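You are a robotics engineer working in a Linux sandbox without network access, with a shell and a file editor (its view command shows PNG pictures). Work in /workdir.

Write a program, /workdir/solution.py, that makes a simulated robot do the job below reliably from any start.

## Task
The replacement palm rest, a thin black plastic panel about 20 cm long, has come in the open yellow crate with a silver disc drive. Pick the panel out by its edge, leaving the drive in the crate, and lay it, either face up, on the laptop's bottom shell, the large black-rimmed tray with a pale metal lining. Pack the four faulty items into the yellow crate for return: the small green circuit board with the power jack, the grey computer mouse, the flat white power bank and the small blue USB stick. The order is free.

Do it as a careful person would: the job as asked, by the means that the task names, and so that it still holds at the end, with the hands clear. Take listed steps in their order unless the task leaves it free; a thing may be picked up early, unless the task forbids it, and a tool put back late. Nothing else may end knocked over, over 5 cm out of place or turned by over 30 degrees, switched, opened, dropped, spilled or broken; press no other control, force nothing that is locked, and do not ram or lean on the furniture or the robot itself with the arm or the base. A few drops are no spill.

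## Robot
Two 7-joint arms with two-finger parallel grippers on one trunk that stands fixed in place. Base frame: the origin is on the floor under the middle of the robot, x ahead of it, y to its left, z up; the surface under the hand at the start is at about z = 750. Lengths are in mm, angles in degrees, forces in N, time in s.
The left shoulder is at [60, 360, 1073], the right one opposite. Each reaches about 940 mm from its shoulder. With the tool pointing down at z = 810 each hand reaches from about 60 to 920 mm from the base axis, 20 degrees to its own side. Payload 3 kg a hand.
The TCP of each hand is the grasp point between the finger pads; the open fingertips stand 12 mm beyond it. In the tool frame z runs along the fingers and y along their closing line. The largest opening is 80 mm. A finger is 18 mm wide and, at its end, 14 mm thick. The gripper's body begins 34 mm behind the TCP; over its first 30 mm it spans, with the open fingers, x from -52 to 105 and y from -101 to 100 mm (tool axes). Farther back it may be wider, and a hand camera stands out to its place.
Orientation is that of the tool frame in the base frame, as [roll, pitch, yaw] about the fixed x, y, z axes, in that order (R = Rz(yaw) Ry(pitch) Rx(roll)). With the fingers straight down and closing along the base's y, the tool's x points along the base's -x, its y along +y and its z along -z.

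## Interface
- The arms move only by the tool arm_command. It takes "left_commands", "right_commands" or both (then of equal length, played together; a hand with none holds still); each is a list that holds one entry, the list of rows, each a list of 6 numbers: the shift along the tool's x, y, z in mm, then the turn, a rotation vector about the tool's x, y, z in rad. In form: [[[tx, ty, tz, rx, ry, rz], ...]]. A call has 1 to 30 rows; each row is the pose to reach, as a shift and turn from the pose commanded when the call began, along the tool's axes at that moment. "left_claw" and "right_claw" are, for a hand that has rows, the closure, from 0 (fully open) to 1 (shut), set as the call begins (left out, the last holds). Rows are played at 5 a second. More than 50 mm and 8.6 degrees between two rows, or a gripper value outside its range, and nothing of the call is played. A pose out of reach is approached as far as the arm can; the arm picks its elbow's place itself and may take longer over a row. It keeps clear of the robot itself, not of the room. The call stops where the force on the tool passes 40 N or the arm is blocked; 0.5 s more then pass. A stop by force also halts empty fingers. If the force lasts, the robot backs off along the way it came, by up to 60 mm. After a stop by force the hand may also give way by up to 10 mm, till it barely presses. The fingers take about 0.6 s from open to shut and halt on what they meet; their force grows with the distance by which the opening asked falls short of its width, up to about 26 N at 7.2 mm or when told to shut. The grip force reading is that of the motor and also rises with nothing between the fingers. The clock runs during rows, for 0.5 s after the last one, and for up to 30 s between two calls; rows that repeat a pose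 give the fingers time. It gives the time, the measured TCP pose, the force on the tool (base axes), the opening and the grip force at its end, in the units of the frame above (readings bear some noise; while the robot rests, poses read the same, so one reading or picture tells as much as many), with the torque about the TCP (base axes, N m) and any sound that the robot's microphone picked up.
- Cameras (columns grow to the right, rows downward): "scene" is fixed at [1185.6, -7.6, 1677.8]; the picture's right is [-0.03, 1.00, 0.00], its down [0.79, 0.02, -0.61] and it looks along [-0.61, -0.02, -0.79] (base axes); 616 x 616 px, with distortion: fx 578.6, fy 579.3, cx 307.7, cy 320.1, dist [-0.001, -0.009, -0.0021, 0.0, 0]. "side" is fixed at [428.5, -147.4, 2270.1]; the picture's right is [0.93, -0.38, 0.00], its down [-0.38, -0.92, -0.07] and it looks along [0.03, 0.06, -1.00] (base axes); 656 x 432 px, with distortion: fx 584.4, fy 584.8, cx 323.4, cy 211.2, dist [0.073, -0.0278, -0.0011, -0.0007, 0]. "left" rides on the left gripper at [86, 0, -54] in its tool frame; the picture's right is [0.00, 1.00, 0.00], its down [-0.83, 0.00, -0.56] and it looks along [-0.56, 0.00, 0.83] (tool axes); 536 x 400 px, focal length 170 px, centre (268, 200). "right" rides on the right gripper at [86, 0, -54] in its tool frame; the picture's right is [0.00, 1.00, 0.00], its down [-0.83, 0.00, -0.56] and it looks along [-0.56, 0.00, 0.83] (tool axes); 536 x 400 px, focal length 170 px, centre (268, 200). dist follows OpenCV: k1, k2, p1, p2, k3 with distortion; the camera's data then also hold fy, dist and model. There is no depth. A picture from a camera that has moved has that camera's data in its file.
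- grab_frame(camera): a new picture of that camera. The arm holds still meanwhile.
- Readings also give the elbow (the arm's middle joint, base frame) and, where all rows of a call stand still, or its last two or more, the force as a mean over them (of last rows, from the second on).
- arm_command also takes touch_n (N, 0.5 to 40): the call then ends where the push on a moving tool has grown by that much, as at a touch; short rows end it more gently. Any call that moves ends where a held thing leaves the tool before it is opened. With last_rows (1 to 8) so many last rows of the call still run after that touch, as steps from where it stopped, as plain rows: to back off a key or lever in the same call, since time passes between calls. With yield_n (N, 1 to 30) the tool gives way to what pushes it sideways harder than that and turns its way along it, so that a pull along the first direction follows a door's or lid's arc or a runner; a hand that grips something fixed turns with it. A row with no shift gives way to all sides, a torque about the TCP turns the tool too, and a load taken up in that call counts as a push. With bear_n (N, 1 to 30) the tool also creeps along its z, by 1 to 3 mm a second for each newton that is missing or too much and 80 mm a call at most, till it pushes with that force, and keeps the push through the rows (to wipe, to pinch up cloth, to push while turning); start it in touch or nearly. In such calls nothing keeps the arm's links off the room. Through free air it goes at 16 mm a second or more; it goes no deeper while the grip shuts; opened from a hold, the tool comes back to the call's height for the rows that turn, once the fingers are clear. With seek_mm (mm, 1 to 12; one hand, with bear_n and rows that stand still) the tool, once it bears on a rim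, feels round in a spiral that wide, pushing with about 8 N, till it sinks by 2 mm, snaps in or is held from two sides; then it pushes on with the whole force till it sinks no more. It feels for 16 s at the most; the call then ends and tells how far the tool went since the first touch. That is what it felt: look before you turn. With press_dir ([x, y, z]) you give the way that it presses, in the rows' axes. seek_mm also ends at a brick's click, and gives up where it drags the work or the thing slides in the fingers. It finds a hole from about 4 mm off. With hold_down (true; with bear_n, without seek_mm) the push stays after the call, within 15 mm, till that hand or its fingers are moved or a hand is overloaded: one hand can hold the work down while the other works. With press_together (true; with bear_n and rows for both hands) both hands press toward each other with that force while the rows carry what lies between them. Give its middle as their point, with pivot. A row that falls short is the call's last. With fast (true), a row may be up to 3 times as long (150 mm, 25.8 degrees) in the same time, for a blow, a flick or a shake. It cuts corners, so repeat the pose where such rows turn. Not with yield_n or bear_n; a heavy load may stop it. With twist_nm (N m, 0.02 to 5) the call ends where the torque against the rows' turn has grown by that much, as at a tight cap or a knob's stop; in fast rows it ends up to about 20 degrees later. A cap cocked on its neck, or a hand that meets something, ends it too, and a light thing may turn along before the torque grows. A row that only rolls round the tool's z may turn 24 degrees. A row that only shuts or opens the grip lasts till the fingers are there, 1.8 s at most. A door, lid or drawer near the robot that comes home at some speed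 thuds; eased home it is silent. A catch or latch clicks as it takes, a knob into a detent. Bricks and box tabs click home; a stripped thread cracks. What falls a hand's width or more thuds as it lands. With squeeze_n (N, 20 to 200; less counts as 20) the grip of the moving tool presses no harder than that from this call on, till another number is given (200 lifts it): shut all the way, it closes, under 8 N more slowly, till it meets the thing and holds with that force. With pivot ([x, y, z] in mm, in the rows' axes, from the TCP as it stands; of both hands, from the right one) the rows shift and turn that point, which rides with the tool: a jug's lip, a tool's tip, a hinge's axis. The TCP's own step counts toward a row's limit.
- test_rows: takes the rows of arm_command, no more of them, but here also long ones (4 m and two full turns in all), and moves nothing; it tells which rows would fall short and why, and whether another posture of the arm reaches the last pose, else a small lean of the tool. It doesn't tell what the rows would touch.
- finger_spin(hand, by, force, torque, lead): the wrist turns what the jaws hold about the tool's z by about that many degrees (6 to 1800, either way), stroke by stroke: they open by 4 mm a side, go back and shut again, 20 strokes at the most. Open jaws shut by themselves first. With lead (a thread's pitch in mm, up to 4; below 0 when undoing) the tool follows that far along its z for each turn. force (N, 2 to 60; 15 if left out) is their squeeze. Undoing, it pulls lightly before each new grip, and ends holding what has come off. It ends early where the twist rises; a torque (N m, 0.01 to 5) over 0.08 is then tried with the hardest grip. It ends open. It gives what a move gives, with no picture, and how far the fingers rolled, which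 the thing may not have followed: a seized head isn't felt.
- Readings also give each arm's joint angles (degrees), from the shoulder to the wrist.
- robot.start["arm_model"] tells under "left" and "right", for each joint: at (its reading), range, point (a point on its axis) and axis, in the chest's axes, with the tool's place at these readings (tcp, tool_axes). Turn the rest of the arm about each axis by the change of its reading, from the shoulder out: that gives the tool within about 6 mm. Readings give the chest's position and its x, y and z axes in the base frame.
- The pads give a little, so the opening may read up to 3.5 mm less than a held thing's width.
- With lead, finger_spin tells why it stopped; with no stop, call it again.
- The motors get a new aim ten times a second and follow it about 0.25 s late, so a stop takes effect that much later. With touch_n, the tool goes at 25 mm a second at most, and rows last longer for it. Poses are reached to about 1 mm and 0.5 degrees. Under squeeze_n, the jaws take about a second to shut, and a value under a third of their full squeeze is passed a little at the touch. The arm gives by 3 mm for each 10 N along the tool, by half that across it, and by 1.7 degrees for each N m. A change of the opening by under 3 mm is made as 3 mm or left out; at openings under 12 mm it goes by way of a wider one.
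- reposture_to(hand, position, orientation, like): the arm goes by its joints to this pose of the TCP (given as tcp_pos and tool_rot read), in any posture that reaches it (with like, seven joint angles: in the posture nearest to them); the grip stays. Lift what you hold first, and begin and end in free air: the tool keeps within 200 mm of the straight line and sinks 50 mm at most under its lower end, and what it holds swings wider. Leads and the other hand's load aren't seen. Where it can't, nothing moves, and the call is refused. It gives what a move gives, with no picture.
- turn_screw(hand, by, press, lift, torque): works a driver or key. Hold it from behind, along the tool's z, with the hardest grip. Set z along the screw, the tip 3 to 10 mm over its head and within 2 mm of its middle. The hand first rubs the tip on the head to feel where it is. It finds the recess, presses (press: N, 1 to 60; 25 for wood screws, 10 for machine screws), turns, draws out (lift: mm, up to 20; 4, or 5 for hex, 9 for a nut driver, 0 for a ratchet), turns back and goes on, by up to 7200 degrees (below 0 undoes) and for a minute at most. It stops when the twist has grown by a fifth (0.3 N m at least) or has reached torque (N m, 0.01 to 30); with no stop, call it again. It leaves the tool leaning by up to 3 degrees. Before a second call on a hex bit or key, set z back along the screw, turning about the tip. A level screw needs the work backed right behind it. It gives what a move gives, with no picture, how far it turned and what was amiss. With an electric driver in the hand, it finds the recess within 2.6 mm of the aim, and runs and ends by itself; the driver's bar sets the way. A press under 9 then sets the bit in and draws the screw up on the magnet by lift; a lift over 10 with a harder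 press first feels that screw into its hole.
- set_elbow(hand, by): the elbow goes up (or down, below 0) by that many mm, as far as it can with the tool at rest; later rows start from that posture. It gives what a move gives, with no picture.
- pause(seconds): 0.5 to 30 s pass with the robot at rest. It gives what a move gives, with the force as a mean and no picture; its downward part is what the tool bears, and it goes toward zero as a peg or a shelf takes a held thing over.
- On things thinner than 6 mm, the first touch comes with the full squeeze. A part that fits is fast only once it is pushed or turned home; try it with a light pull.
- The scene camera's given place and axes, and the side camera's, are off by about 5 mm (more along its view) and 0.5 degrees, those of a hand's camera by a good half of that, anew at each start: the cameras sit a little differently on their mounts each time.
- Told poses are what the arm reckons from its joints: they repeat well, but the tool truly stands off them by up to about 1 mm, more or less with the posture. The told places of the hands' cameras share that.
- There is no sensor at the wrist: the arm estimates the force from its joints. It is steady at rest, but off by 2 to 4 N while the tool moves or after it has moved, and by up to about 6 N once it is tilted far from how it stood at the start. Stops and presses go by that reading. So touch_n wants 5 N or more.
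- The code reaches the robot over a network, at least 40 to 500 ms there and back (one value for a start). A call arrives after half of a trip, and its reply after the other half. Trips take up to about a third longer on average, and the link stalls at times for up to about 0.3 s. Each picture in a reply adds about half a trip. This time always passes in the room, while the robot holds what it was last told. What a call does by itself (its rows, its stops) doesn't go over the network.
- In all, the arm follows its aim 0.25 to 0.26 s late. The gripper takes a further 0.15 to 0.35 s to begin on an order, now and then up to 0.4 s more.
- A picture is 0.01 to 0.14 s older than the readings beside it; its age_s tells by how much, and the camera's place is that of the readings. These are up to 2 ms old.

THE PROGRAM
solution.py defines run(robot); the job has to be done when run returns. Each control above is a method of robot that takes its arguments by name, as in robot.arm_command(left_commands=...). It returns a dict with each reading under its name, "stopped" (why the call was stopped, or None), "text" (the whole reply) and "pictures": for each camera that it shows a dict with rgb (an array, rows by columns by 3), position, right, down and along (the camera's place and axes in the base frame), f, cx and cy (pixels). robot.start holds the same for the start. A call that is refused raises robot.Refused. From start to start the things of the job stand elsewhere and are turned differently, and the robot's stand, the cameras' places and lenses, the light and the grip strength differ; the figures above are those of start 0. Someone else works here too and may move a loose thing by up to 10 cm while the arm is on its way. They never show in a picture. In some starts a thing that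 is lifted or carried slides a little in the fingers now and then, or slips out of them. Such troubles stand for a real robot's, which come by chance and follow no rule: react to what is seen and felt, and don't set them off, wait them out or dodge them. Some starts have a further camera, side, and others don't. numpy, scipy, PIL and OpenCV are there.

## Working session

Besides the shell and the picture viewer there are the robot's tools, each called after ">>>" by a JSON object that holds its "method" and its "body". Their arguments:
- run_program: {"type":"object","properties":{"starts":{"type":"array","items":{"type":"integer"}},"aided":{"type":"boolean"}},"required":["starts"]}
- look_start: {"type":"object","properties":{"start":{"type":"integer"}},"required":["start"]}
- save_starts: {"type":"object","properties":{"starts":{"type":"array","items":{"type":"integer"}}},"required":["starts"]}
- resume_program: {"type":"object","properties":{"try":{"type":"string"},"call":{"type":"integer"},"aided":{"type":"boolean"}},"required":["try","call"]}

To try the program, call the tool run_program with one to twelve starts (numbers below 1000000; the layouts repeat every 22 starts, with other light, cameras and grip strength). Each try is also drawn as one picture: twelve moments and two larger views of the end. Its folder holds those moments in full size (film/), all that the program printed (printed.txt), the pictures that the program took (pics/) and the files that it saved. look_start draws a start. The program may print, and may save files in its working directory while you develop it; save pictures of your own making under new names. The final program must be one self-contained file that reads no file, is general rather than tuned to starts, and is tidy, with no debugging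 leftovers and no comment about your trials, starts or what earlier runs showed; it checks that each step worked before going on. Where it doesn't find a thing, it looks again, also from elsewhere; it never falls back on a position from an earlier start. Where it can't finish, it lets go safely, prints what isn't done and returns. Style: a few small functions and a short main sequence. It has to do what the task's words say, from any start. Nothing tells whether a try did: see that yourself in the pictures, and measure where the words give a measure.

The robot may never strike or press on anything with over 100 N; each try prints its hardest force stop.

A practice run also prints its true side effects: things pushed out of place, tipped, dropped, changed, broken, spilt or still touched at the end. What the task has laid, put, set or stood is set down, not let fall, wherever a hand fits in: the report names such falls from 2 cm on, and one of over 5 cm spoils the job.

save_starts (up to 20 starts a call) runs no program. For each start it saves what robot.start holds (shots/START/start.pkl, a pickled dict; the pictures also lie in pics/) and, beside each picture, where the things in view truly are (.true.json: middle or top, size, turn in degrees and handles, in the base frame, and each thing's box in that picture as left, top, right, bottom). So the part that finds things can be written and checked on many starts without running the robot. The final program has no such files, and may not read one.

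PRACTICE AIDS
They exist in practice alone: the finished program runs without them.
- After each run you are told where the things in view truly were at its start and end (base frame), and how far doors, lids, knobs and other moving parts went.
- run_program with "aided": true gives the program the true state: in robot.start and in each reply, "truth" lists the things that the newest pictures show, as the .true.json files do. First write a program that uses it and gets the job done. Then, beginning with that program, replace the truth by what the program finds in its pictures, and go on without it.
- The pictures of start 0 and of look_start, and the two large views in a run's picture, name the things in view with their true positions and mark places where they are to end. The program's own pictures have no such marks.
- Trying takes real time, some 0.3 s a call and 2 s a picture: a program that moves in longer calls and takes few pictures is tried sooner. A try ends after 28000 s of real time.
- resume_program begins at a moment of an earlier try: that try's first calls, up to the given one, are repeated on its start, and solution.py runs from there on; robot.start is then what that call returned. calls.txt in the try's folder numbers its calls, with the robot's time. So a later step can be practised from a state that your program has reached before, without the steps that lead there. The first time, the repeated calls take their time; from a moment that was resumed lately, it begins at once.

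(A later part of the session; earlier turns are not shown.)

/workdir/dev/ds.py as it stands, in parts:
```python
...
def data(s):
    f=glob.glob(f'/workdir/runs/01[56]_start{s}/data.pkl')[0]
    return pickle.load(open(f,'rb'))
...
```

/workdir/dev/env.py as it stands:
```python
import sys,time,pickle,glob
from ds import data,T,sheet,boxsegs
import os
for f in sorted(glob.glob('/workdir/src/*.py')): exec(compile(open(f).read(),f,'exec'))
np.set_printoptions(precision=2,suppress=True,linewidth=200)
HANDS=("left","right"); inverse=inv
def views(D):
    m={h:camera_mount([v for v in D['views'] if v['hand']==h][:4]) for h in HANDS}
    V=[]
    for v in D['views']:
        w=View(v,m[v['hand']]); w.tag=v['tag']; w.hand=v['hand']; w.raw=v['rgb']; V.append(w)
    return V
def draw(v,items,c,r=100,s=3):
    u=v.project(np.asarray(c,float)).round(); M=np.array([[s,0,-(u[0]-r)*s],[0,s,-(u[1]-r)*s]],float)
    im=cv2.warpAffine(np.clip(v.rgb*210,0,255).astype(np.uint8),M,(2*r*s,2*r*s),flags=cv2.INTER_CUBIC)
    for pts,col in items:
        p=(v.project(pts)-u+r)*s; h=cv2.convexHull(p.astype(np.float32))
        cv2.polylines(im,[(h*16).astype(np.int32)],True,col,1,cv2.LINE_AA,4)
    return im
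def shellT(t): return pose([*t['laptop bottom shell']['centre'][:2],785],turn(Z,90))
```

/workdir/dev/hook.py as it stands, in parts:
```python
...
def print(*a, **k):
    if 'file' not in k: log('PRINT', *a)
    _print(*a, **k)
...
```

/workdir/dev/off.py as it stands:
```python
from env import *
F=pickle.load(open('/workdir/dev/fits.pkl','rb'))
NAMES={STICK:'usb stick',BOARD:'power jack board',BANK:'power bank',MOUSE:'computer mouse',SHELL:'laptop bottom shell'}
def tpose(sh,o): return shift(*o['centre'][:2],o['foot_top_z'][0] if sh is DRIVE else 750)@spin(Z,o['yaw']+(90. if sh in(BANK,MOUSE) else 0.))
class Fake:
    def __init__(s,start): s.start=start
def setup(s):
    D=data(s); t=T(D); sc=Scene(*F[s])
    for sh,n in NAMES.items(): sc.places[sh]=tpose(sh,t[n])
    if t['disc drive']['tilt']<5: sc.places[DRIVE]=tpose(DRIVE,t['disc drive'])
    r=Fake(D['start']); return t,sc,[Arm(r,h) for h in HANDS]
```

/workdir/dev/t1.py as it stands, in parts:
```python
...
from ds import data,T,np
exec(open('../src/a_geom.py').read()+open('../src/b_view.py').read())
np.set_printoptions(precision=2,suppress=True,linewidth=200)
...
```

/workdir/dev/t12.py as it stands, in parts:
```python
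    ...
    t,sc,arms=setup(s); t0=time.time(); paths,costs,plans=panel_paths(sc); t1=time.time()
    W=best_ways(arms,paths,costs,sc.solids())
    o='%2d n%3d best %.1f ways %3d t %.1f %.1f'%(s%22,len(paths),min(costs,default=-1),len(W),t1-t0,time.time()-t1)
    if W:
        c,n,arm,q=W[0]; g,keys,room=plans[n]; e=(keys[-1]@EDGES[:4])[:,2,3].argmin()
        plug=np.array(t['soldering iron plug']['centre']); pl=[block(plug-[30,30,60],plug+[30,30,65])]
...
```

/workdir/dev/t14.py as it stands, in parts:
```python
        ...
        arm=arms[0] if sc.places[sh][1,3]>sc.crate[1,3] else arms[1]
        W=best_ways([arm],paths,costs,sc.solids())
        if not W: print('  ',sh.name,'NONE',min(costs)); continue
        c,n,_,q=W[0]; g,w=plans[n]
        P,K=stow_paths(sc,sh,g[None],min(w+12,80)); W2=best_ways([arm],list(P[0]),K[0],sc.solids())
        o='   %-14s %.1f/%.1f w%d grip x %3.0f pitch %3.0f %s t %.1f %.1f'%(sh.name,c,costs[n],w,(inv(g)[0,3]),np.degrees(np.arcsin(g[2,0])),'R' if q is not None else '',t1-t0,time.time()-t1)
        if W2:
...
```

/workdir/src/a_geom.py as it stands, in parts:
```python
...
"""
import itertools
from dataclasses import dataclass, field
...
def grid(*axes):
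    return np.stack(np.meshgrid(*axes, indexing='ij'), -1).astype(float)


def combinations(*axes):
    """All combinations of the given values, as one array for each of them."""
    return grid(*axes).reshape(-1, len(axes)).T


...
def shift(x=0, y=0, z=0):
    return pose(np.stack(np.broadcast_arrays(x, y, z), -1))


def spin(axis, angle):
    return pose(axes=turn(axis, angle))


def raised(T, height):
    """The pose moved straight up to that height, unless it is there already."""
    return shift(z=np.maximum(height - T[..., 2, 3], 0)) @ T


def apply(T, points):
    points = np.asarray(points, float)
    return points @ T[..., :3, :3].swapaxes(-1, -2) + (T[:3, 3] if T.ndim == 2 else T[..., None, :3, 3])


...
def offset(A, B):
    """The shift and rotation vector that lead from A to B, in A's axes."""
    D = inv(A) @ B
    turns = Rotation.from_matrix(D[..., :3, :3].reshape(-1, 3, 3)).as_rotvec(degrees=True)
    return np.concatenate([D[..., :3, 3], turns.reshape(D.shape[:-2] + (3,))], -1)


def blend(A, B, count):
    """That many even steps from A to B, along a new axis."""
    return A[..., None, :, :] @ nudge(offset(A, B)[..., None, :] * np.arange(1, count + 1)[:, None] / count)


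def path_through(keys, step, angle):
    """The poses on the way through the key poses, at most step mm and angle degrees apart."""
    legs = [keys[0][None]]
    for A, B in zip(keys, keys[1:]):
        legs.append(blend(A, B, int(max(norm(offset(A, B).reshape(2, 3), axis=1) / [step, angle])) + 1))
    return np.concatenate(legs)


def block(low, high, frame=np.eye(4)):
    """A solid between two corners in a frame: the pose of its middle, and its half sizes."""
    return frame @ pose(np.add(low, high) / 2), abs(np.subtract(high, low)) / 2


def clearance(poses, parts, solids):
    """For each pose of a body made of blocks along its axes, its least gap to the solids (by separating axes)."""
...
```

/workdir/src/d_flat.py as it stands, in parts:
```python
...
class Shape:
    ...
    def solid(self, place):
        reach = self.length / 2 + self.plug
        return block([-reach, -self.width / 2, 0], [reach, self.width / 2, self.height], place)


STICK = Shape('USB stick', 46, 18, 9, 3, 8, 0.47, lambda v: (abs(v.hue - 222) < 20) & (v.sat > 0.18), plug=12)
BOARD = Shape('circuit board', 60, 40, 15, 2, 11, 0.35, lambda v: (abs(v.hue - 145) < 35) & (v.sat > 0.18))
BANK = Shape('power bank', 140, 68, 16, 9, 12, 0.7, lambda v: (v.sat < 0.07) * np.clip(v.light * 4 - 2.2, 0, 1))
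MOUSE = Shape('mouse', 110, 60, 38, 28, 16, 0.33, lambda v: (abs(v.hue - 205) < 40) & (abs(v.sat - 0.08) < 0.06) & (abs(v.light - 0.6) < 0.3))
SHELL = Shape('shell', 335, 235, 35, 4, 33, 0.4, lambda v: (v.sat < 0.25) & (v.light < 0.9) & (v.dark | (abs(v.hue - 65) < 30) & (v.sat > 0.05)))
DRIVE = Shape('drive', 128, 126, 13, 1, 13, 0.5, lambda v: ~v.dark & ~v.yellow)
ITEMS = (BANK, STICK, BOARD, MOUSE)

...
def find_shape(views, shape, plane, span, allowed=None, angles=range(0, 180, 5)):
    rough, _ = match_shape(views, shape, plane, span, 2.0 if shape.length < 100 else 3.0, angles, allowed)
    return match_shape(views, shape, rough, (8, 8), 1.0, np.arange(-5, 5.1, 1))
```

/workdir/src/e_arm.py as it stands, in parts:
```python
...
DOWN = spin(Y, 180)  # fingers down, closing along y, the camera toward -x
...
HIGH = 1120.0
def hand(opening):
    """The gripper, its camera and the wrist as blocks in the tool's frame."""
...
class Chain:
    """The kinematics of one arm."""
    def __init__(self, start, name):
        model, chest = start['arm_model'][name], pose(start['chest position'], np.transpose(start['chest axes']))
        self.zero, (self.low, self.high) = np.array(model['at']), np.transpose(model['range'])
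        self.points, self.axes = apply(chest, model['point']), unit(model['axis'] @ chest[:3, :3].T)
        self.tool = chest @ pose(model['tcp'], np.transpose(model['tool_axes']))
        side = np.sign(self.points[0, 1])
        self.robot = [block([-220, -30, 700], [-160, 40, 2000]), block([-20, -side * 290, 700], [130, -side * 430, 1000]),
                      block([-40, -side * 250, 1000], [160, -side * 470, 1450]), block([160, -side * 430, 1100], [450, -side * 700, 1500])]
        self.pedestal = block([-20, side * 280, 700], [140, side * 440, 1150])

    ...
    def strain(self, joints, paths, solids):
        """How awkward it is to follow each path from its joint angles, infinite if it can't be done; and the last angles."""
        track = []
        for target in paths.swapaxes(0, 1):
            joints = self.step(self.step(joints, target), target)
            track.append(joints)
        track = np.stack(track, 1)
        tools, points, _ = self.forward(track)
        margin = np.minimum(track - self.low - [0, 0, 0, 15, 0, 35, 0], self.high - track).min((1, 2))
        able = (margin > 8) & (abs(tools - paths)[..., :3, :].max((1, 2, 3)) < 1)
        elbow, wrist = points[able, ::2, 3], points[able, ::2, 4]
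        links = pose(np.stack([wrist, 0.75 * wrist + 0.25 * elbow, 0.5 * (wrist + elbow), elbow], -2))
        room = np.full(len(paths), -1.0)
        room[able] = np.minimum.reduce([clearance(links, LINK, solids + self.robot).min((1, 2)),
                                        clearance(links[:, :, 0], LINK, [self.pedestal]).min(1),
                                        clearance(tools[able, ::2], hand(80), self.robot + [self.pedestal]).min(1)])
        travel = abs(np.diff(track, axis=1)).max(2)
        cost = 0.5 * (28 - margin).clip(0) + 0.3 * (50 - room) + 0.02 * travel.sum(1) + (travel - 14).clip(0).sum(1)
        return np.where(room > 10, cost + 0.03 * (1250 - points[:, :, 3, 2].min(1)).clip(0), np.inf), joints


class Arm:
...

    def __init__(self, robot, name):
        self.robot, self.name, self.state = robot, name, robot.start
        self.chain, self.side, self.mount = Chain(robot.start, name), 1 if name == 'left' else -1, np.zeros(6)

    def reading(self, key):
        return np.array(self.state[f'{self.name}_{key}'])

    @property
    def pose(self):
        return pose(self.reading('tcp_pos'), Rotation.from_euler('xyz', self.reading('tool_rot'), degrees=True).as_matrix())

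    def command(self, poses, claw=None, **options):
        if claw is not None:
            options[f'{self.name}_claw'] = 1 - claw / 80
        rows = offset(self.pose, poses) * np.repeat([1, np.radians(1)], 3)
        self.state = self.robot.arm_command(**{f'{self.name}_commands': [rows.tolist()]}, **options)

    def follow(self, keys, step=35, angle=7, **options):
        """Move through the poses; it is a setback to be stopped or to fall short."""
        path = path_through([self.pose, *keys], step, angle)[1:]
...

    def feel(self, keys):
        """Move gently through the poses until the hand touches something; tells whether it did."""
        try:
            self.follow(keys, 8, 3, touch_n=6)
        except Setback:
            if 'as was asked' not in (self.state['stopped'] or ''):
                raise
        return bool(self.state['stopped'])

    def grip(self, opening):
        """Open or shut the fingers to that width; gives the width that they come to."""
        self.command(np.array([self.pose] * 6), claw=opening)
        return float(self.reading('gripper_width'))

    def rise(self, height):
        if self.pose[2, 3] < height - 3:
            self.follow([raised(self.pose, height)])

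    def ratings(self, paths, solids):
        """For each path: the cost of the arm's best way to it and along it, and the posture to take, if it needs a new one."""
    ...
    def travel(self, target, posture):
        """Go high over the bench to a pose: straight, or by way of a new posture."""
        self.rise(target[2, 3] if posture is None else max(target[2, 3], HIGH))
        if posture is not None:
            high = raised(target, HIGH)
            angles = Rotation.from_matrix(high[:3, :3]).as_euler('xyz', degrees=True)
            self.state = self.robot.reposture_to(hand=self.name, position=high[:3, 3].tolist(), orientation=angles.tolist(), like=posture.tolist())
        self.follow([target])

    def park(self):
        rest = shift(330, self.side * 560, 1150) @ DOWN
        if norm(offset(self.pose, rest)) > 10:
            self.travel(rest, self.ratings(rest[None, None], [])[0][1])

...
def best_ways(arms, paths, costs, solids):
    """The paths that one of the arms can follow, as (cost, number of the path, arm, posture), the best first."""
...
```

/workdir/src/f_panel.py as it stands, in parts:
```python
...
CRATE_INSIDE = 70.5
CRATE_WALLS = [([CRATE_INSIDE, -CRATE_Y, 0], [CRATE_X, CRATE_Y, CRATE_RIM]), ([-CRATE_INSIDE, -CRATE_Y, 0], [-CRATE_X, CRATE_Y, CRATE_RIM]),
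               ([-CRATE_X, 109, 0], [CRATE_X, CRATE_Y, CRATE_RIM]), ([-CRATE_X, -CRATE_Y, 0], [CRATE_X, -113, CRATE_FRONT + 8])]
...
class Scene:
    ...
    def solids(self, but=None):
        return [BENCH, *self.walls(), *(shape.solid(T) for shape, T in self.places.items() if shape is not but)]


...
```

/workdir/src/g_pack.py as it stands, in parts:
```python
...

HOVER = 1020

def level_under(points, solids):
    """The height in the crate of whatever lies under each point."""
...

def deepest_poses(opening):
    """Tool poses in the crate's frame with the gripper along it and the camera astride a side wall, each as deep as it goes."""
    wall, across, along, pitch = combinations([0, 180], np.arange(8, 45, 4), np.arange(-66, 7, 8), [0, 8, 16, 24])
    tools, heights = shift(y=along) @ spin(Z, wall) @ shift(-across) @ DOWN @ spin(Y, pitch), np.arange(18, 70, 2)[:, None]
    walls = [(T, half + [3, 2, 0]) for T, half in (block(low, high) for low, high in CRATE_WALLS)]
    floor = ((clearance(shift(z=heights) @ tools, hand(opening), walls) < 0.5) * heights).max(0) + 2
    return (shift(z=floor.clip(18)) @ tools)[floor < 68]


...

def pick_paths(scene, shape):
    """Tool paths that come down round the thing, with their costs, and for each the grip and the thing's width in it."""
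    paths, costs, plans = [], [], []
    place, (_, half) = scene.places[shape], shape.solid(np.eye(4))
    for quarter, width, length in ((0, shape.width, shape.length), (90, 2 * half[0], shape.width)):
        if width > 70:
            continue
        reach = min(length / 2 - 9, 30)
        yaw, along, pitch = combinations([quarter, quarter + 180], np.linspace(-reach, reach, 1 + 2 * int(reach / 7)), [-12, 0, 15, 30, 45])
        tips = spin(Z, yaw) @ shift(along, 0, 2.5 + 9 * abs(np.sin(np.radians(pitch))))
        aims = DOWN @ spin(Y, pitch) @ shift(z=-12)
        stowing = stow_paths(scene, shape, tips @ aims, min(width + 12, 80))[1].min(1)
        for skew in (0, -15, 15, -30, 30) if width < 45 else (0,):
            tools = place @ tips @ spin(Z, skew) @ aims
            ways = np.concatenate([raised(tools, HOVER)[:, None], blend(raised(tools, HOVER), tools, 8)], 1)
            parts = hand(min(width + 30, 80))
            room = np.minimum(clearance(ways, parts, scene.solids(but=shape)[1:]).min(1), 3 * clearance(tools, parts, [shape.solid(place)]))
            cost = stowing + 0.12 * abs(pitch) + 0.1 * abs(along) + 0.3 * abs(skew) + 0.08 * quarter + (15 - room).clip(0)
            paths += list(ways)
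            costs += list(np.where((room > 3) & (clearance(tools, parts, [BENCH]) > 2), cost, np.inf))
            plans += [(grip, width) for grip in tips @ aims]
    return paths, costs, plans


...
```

```bash
cd /workdir && python - <<'E'
import re
p='src/e_arm.py'; s=open(p).read()
s=s.replace("block([160, -side * 430, 1100], [450, -side * 700, 1500])]","block([160, -side * 450, 1220], [450, -side * 700, 1600])]")
s=s.replace("rest = shift(330, self.side * 560, 1150) @ DOWN","rest = shift(330, self.side * 570, 1240) @ DOWN")
s=s.replace("track - self.low - [0, 0, 0, 15, 0, 35, 0]","track - self.low - [0, 0, 0, 15, 0, 42, 0]")
s=s.replace("""        return np.where(room > 10, cost + 0.03 * (1250 - points[:, :, 3, 2].min(1)).clip(0), np.inf), joints
""","""        cost += 0.03 * (1250 - points[:, :, 3, 2].min(1)).clip(0) + 0.2 * (abs(track[..., 2]).max(1) - 60).clip(0)
        return np.where(room > 10, cost, np.inf), joints
""")
s=s.replace("""        self.chain, self.side, self.mount = Chain(robot.start, name), 1 if name == 'left' else -1, np.zeros(6)
""","""        self.chain, self.side, self.mount = Chain(robot.start, name), 1 if name == 'left' else -1, np.zeros(6)
        self.other = self.source = None
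""")
a=s.index("    def feel(self"); b=s.index("    def rise(self")
s=s[:a]+'''    def feel(self, keys):
        """Move gently through the poses; tells whether the hand touched something, twice in one place."""
        path, stops = path_through([self.pose, *keys], 8, 3), []
        while len(stops) < 2 or len(stops) < 6 and norm(offset(*stops[-2:])) > 2.5:
            try:
                self.follow(path[min(norm(offset(path, self.pose), axis=1).argmin() + 1, len(path) - 1):], 12, 5, touch_n=6)
                return False
            except Setback:
                if 'as was asked' not in (self.state['stopped'] or ''):
                    raise
                stops.append(self.pose)
        return True

    def grip(self, opening):
        """Open or shut the fingers to that width; gives the width that they come to."""
        self.command(np.array([self.pose] * 6), claw=opening)
        return self.width

'''+s[b:]
s=s.replace('''    def command(self, poses''','''    @property
    def width(self):
        return float(self.reading('gripper_width'))

    def command(self, poses''')
s=s.replace("""        self.rise(target[2, 3] if posture is None else max(target[2, 3], HIGH))
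        if posture is not None:
            high = raised(target, HIGH)
""","""        high = target if posture is None else raised(shift(z=70) @ target, HIGH)
        self.rise(high[2, 3])
        if posture is not None:
""")
s=s.replace("rest = shift(330, self.side * 570, 1240) @ DOWN","rest = shift(330, self.side * 570, 1240) @ DOWN")
open(p,'w').write(s)

p='src/g_pack.py'; s=open(p).read()
s=s.replace("HOVER = 1020","HOVER = 980")
a=s.index("def deepest_poses"); b=s.index("def pick_paths")
s=s[:a]+'''@functools.cache
def deepest_poses(opening):
    """Tool poses in the crate's frame with the gripper along it and the camera over a side wall, each as deep as it goes."""
    wall, across, along, pitch = combinations([0, 180], np.arange(-20, 45, 4), np.arange(-71, 2, 6), [0, 8, 16, 24])
    tools, heights = shift(y=along) @ spin(Z, wall) @ shift(-across) @ DOWN @ spin(Y, pitch), np.arange(18, 80, 2)[:, None]
    walls = [(T, half + [3, 2, 0]) for T, half in (block(low, high) for low, high in CRATE_WALLS)]
    floor = ((clearance(shift(z=heights) @ tools, hand(opening), walls) < 0.5) * heights).max(0) + 2
    return (shift(z=floor.clip(18)) @ tools)[floor < 78]


def stow_paths(scene, shape, grips):
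    """For each grip, some tool paths from above the crate to where the thing is let go, and their costs."""
    _, half = shape.solid(np.eye(4))
    opening = min(round(2 * half @ abs(grips[0, :3, 1])) + 8, 80)
    tools, packed = deepest_poses(opening), scene.packed.values()
    places, fingers = tools @ inv(grips)[:, None], apply(tools, grid([-10, 10], [-opening / 2 - 17, opening / 2 + 17], [12]).reshape(-1, 3))
    corners = apply(places, grid([-1, -0.5, 0, 0.5, 1], [-1, 0, 1], [0, 2]).reshape(-1, 3) * half)
    middles, under = (places @ pose(half * Z))[..., :3, 3], level_under(corners, packed)
    early = np.maximum((under - corners[..., 2]).max(-1), (level_under(fingers, packed) - fingers[..., 2]).max(-1)).clip(0)
    fall, room = middles[..., 2] + early - half[2] - level_under(middles, packed), CRATE_INSIDE - abs(corners[..., 0]).max(-1)
    tight, slopes = half[0] > CRATE_INSIDE - 5, np.degrees(np.arcsin(places[..., 2, 0]))
    cost = 0.2 * fall + (fall - 17).clip(0) + 0.1 * abs(slopes) + 0.25 * under.max(-1) + 0.15 * np.ptp(under, axis=-1)
    cost += 0.25 * abs(middles[..., 1] - (-65 if half[0] < 40 else 0)) + (0.5 * abs(middles[..., 0]) if tight else (12 - room).clip(0))
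    cost[room < (-1.5 if tight else 5)] = np.inf
    best = np.concatenate([np.argsort(np.where(side * tools[:, 0, 0] > 0, cost, np.inf))[:, :10] for side in (-1, 1)], 1)
    chosen = np.arange(len(grips))[:, None], best
    steeper = tight * (np.copysign(np.maximum(abs(slopes[chosen]), 34), slopes[chosen]) - slopes[chosen])
    entries = places[chosen] @ pose(half * Z) @ spin(Y, -steeper) @ pose(-half * Z) @ grips[:, None]
    entries = scene.crate @ shift(z=early[chosen] + 6 + 1.2 * abs(steeper)) @ entries
    tops = raised(entries, HOVER + 30)
    paths = np.concatenate([tops[:, :, None], blend(tops, entries, 6), blend(entries, scene.crate @ tools[best], 3)], 2)
    way_in = clearance(paths[:, :, 3:9], hand(opening), scene.walls()).min(-1)
    return paths, np.where(way_in > 2, cost[chosen] + (5 - way_in).clip(0), np.inf)


'''+s[b:]
s=s.replace("stow_paths(scene, shape, tips @ aims, min(width + 12, 80))","stow_paths(scene, shape, tips @ aims)")
s=s.replace("for skew in (0, -15, 15, -30, 30) if width < 45 else (0,):","for skew in (0, -15, 15, -30, 30) if width < 45 else (0, -10, 10) if width < 65 else (0,):")
s=s.replace("3 * clearance(tools, parts, [shape.solid(place)]))","3 * clearance(tools, parts, [shape.solid(place)]) + (width > 45) * abs(skew))")
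open(p,'w').write(s)
p='src/a_geom.py'; s=open(p).read(); s=s.replace("import itertools","import functools\nimport itertools"); open(p,'w').write(s)
p='src/d_flat.py'; s=open(p).read(); s=s.replace("ITEMS = (BANK, STICK, BOARD, MOUSE)","ITEMS = (STICK, BOARD, BANK, MOUSE)"); open(p,'w').write(s)
p='dev/t14.py'; s=open(p).read(); s=s.replace(",min(w+12,80))",")").replace("W=best_ways([arm],paths,costs,sc.solids())","W=best_ways(arms,paths,costs,sc.solids())").replace("c,n,_,q=W[0]","c,n,arm,q=W[0]").replace("%(sh.name,c,","%(sh.name[:7]+' '+arm.name[0],c,").replace('%-14s','%-9s'); open(p,'w').write(s)
E
cd dev; (python t14.py 44 45 52 54 > /tmp/a.txt & python t14.py 55 59 48 50 > /tmp/b.txt; wait); cat /tmp/a.txt /tmp/b.txt
```

```text
layout 0
   USB sti l 14.9/14.2 w18 grip x  -1 pitch  15  t 1.8 0.2 | 17.7/12.4 tool [-16. -53.  44.] pitch 8 item [-17. -53.  27.] tilt 7 
   circuit r 18.1/16.1 w40 grip x   7 pitch  -0  t 2.1 0.2 | 17.9/17.2 tool [ 16. -59.  44.] pitch 8 item [ 25. -59.  31.] tilt 8 
   power b l 16.2/14.0 w68 grip x -14 pitch -12  t 1.4 0.2 | 13.0/11.0 tool [-16.   1.  52.] pitch -0 item [-2.  1. 33.] tilt 12 
   mouse r   24.4/13.5 w60 grip x  -8 pitch  15  t 0.9 0.5 | 11.5/10.9 tool [ 8.  1. 58.] pitch 16 item [ 4.  1. 42.] tilt 1 
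layout 1
   USB sti l 16.0/15.3 w18 grip x   3 pitch  30  t 0.2 0.2 | 11.8/11.0 tool [-16. -65.  44.] pitch 8 item [-22. -65.  23.] tilt 22 
   circuit r 24.7/21.8 w60 grip x   6 pitch  30  t 0.6 0.2 | 23.7/11.3 tool [ 24. -47.  44.] pitch 8 item [ 33. -47.  22.] tilt 22 
   power b r 29.2/24.8 w68 grip x -21 pitch -12  t 0.6 0.2 | 30.2/21.1 tool [20.  1. 44.] pitch 8 item [ 2.  1. 20.] tilt 20 
   mouse r   29.4/16.1 w60 grip x -28 pitch -12  t 0.7 0.5 | 21.5/11.6 tool [32.  1. 44.] pitch 8 item [ 7.  1. 18.] tilt 20 
layout 8
   USB sti r 17.0/16.3 w18 grip x   3 pitch  30  t 0.4 0.2 | 19.2/12.0 tool [-16. -53.  44.] pitch 8 item [-22. -53.  23.] tilt 22 
   circuit r 15.3/14.0 w40 grip x   0 pitch  -0  t 0.8 0.2 | 22.2/15.1 tool [-16. -59.  44.] pitch 8 item [-18. -59.  30.] tilt 8 
   power b l 19.1/18.4 w68 grip x -29 pitch  30  t 0.6 0.2 | 16.1/12.3 tool [24.  1. 50.] pitch 24 item [-2.  1. 35.] tilt 6 
   mouse r   27.9/21.8 w60 grip x -28 pitch -12  t 1.0 0.2 | 23.4/14.9 tool [-32.   1.  44.] pitch 8 item [-7.  1. 18.] tilt 20 
layout 10
   USB sti l 25.7/24.8 w18 grip x   9 pitch  30  t 0.3 0.3 | 16.4/14.2 tool [ 16. -65.  44.] pitch 8 item [ 28. -65.  20.] tilt 22 
   circuit r 15.0/12.8 w40 grip x -14 pitch  -0  t 0.6 0.2 | 12.1/11.4 tool [ 32. -59.  44.] pitch -0 item [ 18. -59.  30.] tilt 0 
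   power b l 23.8/19.0 w68 grip x -28 pitch -12  t 0.6 0.2 | 16.2/14.5 tool [28.  1. 44.] pitch 8 item [ 3.  1. 18.] tilt 20 
   mouse r   18.3/10.4 w60 grip x -30 pitch  15  t 0.7 0.3 | 7.1/6.4 tool [28.  1. 38.] pitch 16 item [ 1.  1. 21.] tilt 1 
layout 11
   USB sti l 20.7/19.6 w18 grip x   3 pitch  30  t 1.9 0.2 | 15.6/12.0 tool [-16. -53.  44.] pitch 8 item [-22. -53.  23.] tilt 22 
   circuit r 17.4/16.5 w40 grip x  -1 pitch  15  t 2.1 0.2 | 24.0/16.5 tool [  8. -59.  58.] pitch 16 item [ 11. -59.  42.] tilt 1 
   power b r 15.5/12.3 w68 grip x -30 pitch  -0  t 1.4 0.2 | 16.1/11.7 tool [28.  1. 38.] pitch 16 item [ 3.  1. 16.] tilt 16 
   mouse l   20.7/11.5 w60 grip x -30 pitch  -0  t 0.9 0.2 | 14.4/11.1 tool [-32.   1.  44.] pitch 8 item [-4.  1. 25.] tilt 8 
layout 15
   USB sti l 16.0/15.3 w18 grip x   3 pitch  30  t 0.2 0.2 | 11.8/11.0 tool [ 16. -65.  44.] pitch 8 item [ 22. -65.  23.] tilt 22 
   circuit r 13.8/11.4 w40 grip x   0 pitch  -0  t 0.5 0.2 | 19.9/12.6 tool [ 16. -59.  44.] pitch 8 item [ 18. -59.  30.] tilt 8 
   power b l 38.4/27.5 w68 grip x -29 pitch  30  t 0.5 0.2 | 22.8/20.9 tool [24.  1. 44.] pitch 16 item [-3.  1. 33.] tilt 14 
   mouse r   57.0/42.9 w60 grip x  -3 pitch  30  t 0.8 0.2 | 30.5/24.8 tool [-4.  1. 66.] pitch 8 item [-5.  1. 48.] tilt 22 
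layout 4
   USB sti r 13.0/11.5 w18 grip x  -7 pitch  -0  t 0.3 0.2 | 17.1/12.8 tool [ 16. -53.  44.] pitch 8 item [ 11. -53.  29.] tilt 8 
   circuit r 17.3/16.4 w40 grip x  -1 pitch  15  t 0.8 0.2 | 15.6/14.9 tool [ 24. -59.  48.] pitch 16 item [ 27. -59.  32.] tilt 1 
   power b l 38.9/18.4 w68 grip x -29 pitch  30 R t 0.7 0.3 | 20.2/11.8 tool [-24.   1.  44.] pitch 16 item [ 3.  1. 33.] tilt 14 
   mouse l   26.6/21.0 w60 grip x   0 pitch  -0  t 0.9 0.4 | 14.7/11.1 tool [ 4.  1. 52.] pitch -0 item [ 4.  1. 38.] tilt 0 
layout 6
   USB sti r 19.4/15.9 w18 grip x  12 pitch  15  t 0.4 0.2 | 20.3/12.7 tool [  4. -53.  52.] pitch -0 item [ 16. -53.  32.] tilt 15 
   circuit r 29.7/26.5 w60 grip x   6 pitch  30  t 0.8 0.2 | 18.1/15.1 tool [ 24. -47.  44.] pitch 8 item [ 33. -47.  22.] tilt 22 
   power b l 28.8/28.0 w68 grip x -29 pitch  30  t 0.7 0.3 | 30.5/21.4 tool [-24.   1.  44.] pitch 16 item [ 3.  1. 33.] tilt 14 
   mouse l   21.7/16.3 w60 grip x -30 pitch  -0  t 0.9 0.3 | 19.8/15.8 tool [-28.   1.  44.] pitch 8 item [-0.  1. 25.] tilt 8 
```

```bash
cd /workdir && python - <<'E'
p='src/g_pack.py'; s=open(p).read()
s=s.replace("""    cost += 0.25 * abs(middles[..., 1] - (-65 if half[0] < 40 else 0)) + (0.5 * abs(middles[..., 0]) if tight else (12 - room).clip(0))
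""","""    across, along = (33, -65) if half[0] < 40 else (0, 0)
    cost += 0.3 * abs(abs(middles[..., 0]) - across) + 0.25 * abs(middles[..., 1] - along)
""")
open(p,'w').write(s)
E
cd dev; cat > d.py <<'E'
from off import *
rng=np.random.default_rng(int(sys.argv[1])); R={sh.name:[] for sh in ITEMS}
for s in range(44+int(sys.argv[1]),66,2):
    t,sc,arms=setup(s); sx=sc.places[SHELL][0,3]
    if s%22 not in (1,10,15,16,19): sc.places.pop(DRIVE,None); sc.packed[DRIVE]=DRIVE.solid(shift(z=4))
    for sh in ITEMS:
        P0=sc.places[sh]; k=0
        while k<4:
            a=rng.uniform(0,6.3); P=shift(*(rng.uniform(50,100)*np.array([np.cos(a),np.sin(a)])))@P0@spin(Z,rng.uniform(-25,25))
            if not sx-430<P[0,3]<sx-190 or clearance(P[None],[sh.solid(np.eye(4))],sc.solids(but=sh)[1:])[0]<10 or (abs(inv(sc.crate)@P)[:2,3]<[75,117]).all(): continue
            k+=1; sc.places[sh]=P
            Pa,C,pl=pick_paths(sc,sh); W=best_ways(arms,Pa,C,sc.solids()); R[sh.name].append(W[0][0] if W else 999)
            if not W: print(s%22,sh.name,P[:2,3].round(),offset(sc.crate,P)[[0,1,5]].round(),min(C),flush=True)
        del sc.places[sh]
for k,v in R.items(): print(k,len(v),np.percentile(v,[50,80,90]),np.sum(np.array(v)>900))
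E
(python d.py 0 > /tmp/a.txt & python d.py 1 > /tmp/b.txt; wait); cat /tmp/a.txt /tmp/b.txt
```

```text
8 USB stick [340.  20.] [ 56. 143. 163.] inf
USB stick 44 [17.82 23.27 25.51] 1
circuit board 44 [17.28 22.62 24.79] 0
power bank 44 [18.87 23.1  25.15] 0
mouse 44 [16.92 20.44 22.68] 0
17 USB stick [327.  72.] [ 10. 138.  -1.] inf
USB stick 44 [16.49 19.36 24.62] 1
circuit board 44 [16.62 21.12 23.84] 0
power bank 44 [19.77 28.11 32.05] 0
mouse 44 [19.32 25.49 28.43] 0
```

```bash
cd /workdir/dev; cat > d.py <<'E'
from off import *
for s in (59,60,63,45,54,55,56,44,57):
    D=data(s); t=T(D); V=views(D); crate,panel=F[s]
    V=[v for v in V if 'crate' in str(v.tag) or True][-6:]
    face=panel@(shift(z=9) if panel[2,2]>0 else spin(X,180))
    r=find_shape(V,DRIVE,face,(50,50),angles=range(0,90,3))
    print(s%22,[v.tag for v in V],round(float(r[1]),2),apply(inv(crate),apply(r[0],6*Z)).round(),apply(inv(crate),t['disc drive']['centre']).round())
E
python d.py; python - <<'E'
from off import *
print([ (v['tag'],v['hand']) for v in data(59)['views']])
E
cat t6.py | head -20; cut -c1-100 t6.txt
```

```text
15 ['c1', 'c2', 'c3', 'usb stick', 'power jack board', 'power bank'] 0.16 [125. -72.  77.] [129. -79.  59.]
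16 ['c1', 'c2', 'c3', 'usb stick', 'power jack board', 'power bank'] 0.41 [-121.  -33.   60.] [-143.  -33.   54.]
19 ['c1', 'c2', 'c3', 'usb stick', 'power jack board', 'power bank'] 0.57 [-118.  -22.   57.] [-118.  -22.   61.]
1 ['c1', 'c2', 'c3', 'usb stick', 'power jack board', 'power bank'] 0.07 [-140.  -45.   72.] [-267.   19.    6.]
10 ['c1', 'c2', 'c3', 'usb stick', 'power jack board', 'power bank'] 0.13 [ 94.  55. 125.] [151. 129.   6.]
11 ['c1', 'c2', 'c3', 'usb stick', 'power jack board', 'power bank'] 0.47 [-13.  -7.  65.] [ 4. -8. 58.]
12 ['c1', 'c2', 'c3', 'usb stick', 'power jack board', 'power bank'] 0.33 [27.  8. 66.] [22.  7. 66.]
0 ['c1', 'c2', 'c3', 'usb stick', 'power jack board', 'power bank'] 0.94 [ 76. -24. 140.] [ 77. -25. 140.]
13 ['c1', 'c2', 'c3', 'usb stick', 'power jack board', 'power bank'] 0.94 [-35.  44. 140.] [-34.  43. 140.]
[('over', 'right'), ('c1', 'right'), ('c2', 'right'), ('c3', 'right'), ('shell', 'right'), ('computer mouse', 'right'), ('over', 'left'), ('c1', 'left'), ('c2', 'left'), ('c3', 'left'), ('usb stick', 'left'), ('power jack board', 'left'), ('power bank', 'left')]
from env import *
R={}
for s in (map(int,sys.argv[1:]) if sys.argv[1:] else range(44,66)):
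    D=data(s); t=T(D); V=[v for v in views(D) if v.tag in('c1','c2','c3')]
    t0=time.time(); C=find_crate(V); t1=time.time(); P=find_panel(V,C); t2=time.time()
    c=t['parts bin']; e=C[:2,3]-c['centre'][:2]; ey=(np.degrees(np.arctan2(C[1,0],C[0,0]))-c['yaw']+180)%360-180
    p=t['palm rest']; pe=apply(P,[0,0,6.5])-p['centre']; z=apply(P,PANEL_CORNERS)[:,2]
    print(s%22,np.r_[e,ey].round(1),np.array(find_crate.info),'|',pe.round(1),'tilt %.1f/%d'%(np.degrees(np.arccos(P[2,2])),p['tilt']),'yaw %.1f'%np.degrees(np.arctan2(P[1,0],P[0,0])),(np.r_[z.min(),z.max()]-p['foot_top_z']).round(1),'%.2f'%find_panel.info[0],*find_panel.info[1:],'%.1f %.1f'%(t1-t0,t2-t1))
    R[s]=C,P
pickle.dump(R,open('fits.pkl','wb'))
0 [ 0.6  0.1 -0.6] [ 0.23 27.35 16.75  0.  ] | [ 0.7 -0.1  0.5] tilt nan/0 yaw -0.2 [0. 0.] 0.77 [62
1 [-0.8  0.   0.6] [ 0.38 27.42 20.06  4.  ] | [-0.3  0.1 -1.3] tilt 48.9/48 yaw 10.1 [ 6.  -4.7] 0.
2 [ 0.1 -0.9  0.1] [ 0.28 23.01 15.91  0.  ] | [-0.7 -1.2  0.5] tilt 0.0/0 yaw -0.1 [0. 0.] 0.78 [56
3 [-0.9  0.6  0.3] [ 0.29 27.77 19.81  4.  ] | [-1.8  1.5  0.5] tilt 0.0/0 yaw 0.1 [0. 0.] 0.75 [53.
4 [ 2.   0.1 -0.2] [ 0.28 25.74 15.92  2.  ] | [ 1.  -0.2  0.5] tilt 0.0/0 yaw -0.2 [0. 0.] 0.74 [61
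5 [-1.5 -0.3  0.8] [ 0.2  19.12 14.25  2.  ] | [-0.4  0.3  0.5] tilt nan/0 yaw 0.0 [0. 0.] 0.74 [59.
6 [ 0.5 -0.2 -0.6] [ 0.13 19.3  10.34  0.  ] | [-0.2 -0.1  0.5] tilt nan/0 yaw -0.2 [0. 0.] 0.78 [64
7 [ 0.2  0.5 -0.5] [ 0.21 18.39 12.32  4.  ] | [-0.9 -0.1  0.5] tilt nan/0 yaw 0.1 [0. 0.] 0.74 [64.
8 [-0.7 -2.   1. ] [ 0.21 16.1  12.74  4.  ] | [-0.1 -0.3  0.5] tilt 0.0/0 yaw -0.1 [0. 0.] 0.75 [59
9 [-0.6  1.3  0.1] [ 0.11 21.69 12.9   2.  ] | [-1.1  0.3  0.5] tilt nan/0 yaw 0.2 [0. 0.] 0.84 [63.
10 [-2.   0.6 -0.7] [ 0.42 36.84 23.25  4.  ] | [ 1.   0.  -3.8] tilt 84.9/84 yaw 20.3 [-4.  -3.7] 0
11 [-0.7  0.3 -0.2] [ 0.3  28.19 18.58  2.  ] | [-1.   2.1 -0.3] tilt 55.4/54 yaw 1.1 [-1.   0.2] 0.
12 [-1.7  1.  -0.1] [ 0.36 31.3  19.88  2.  ] | [-1.4  3.3 -0.6] tilt 62.9/62 yaw 4.8 [-1.1 -0.1] 0.
13 [-2.2 -1.6 -0.2] [ 0.16 19.15 15.07  2.  ] | [-0.8 -1.5  0.5] tilt nan/0 yaw -0.3 [0. 0.] 0.79 [5
14 [-0.5  0.1 -0. ] [ 0.21 22.5  14.89  4.  ] | [-0.3  0.1  0.5] tilt nan/0 yaw -0.1 [0. 0.] 0.82 [6
15 [2.1 0.7 0. ] [ 0.39 34.06 19.98  0.  ] | [-3.8 -0.2  1.9] tilt 58.0/63 yaw -0.5 [ 4.8 -2.5] 0.43
16 [ 1.3  0.6 -0.3] [ 0.37 32.3  15.8   4.  ] | [ 2.3  0.8 -2.7] tilt 64.3/63 yaw 13.0 [-3.3 -1.2] 0
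17 [-2.1  1.1  0.2] [ 0.21 22.55 14.05  0.  ] | [-2.2  0.9  0.5] tilt 0.0/0 yaw 0.1 [0. 0.] 0.80 [61
18 [-0.  -0.9  0.4] [ 0.21 21.75 12.97  4.  ] | [-0.1 -0.8  0.5] tilt 0.0/0 yaw -0.2 [0. 0.] 0.71 [5
19 [-0.4 -0.3 -0.1] [ 0.32 27.95 14.    4.  ] | [0.1 0.1 0.5] tilt 68.3/67 yaw -9.3 [-0.2  0.3] 0.50
20 [ 0.3 -0.3  0.5] [ 0.13 17.93 12.33  4.  ] | [-0.4 -0.2  0.5] tilt nan/0 yaw 0.1 [0. 0.] 0.80 [64
21 [-0.8  0.3 -0.2] [ 0.19 19.71  9.47  4.  ] | [-1.7  0.3  0.5] tilt nan/0 yaw -0.0 [0. 0.] 0.76 [6
```

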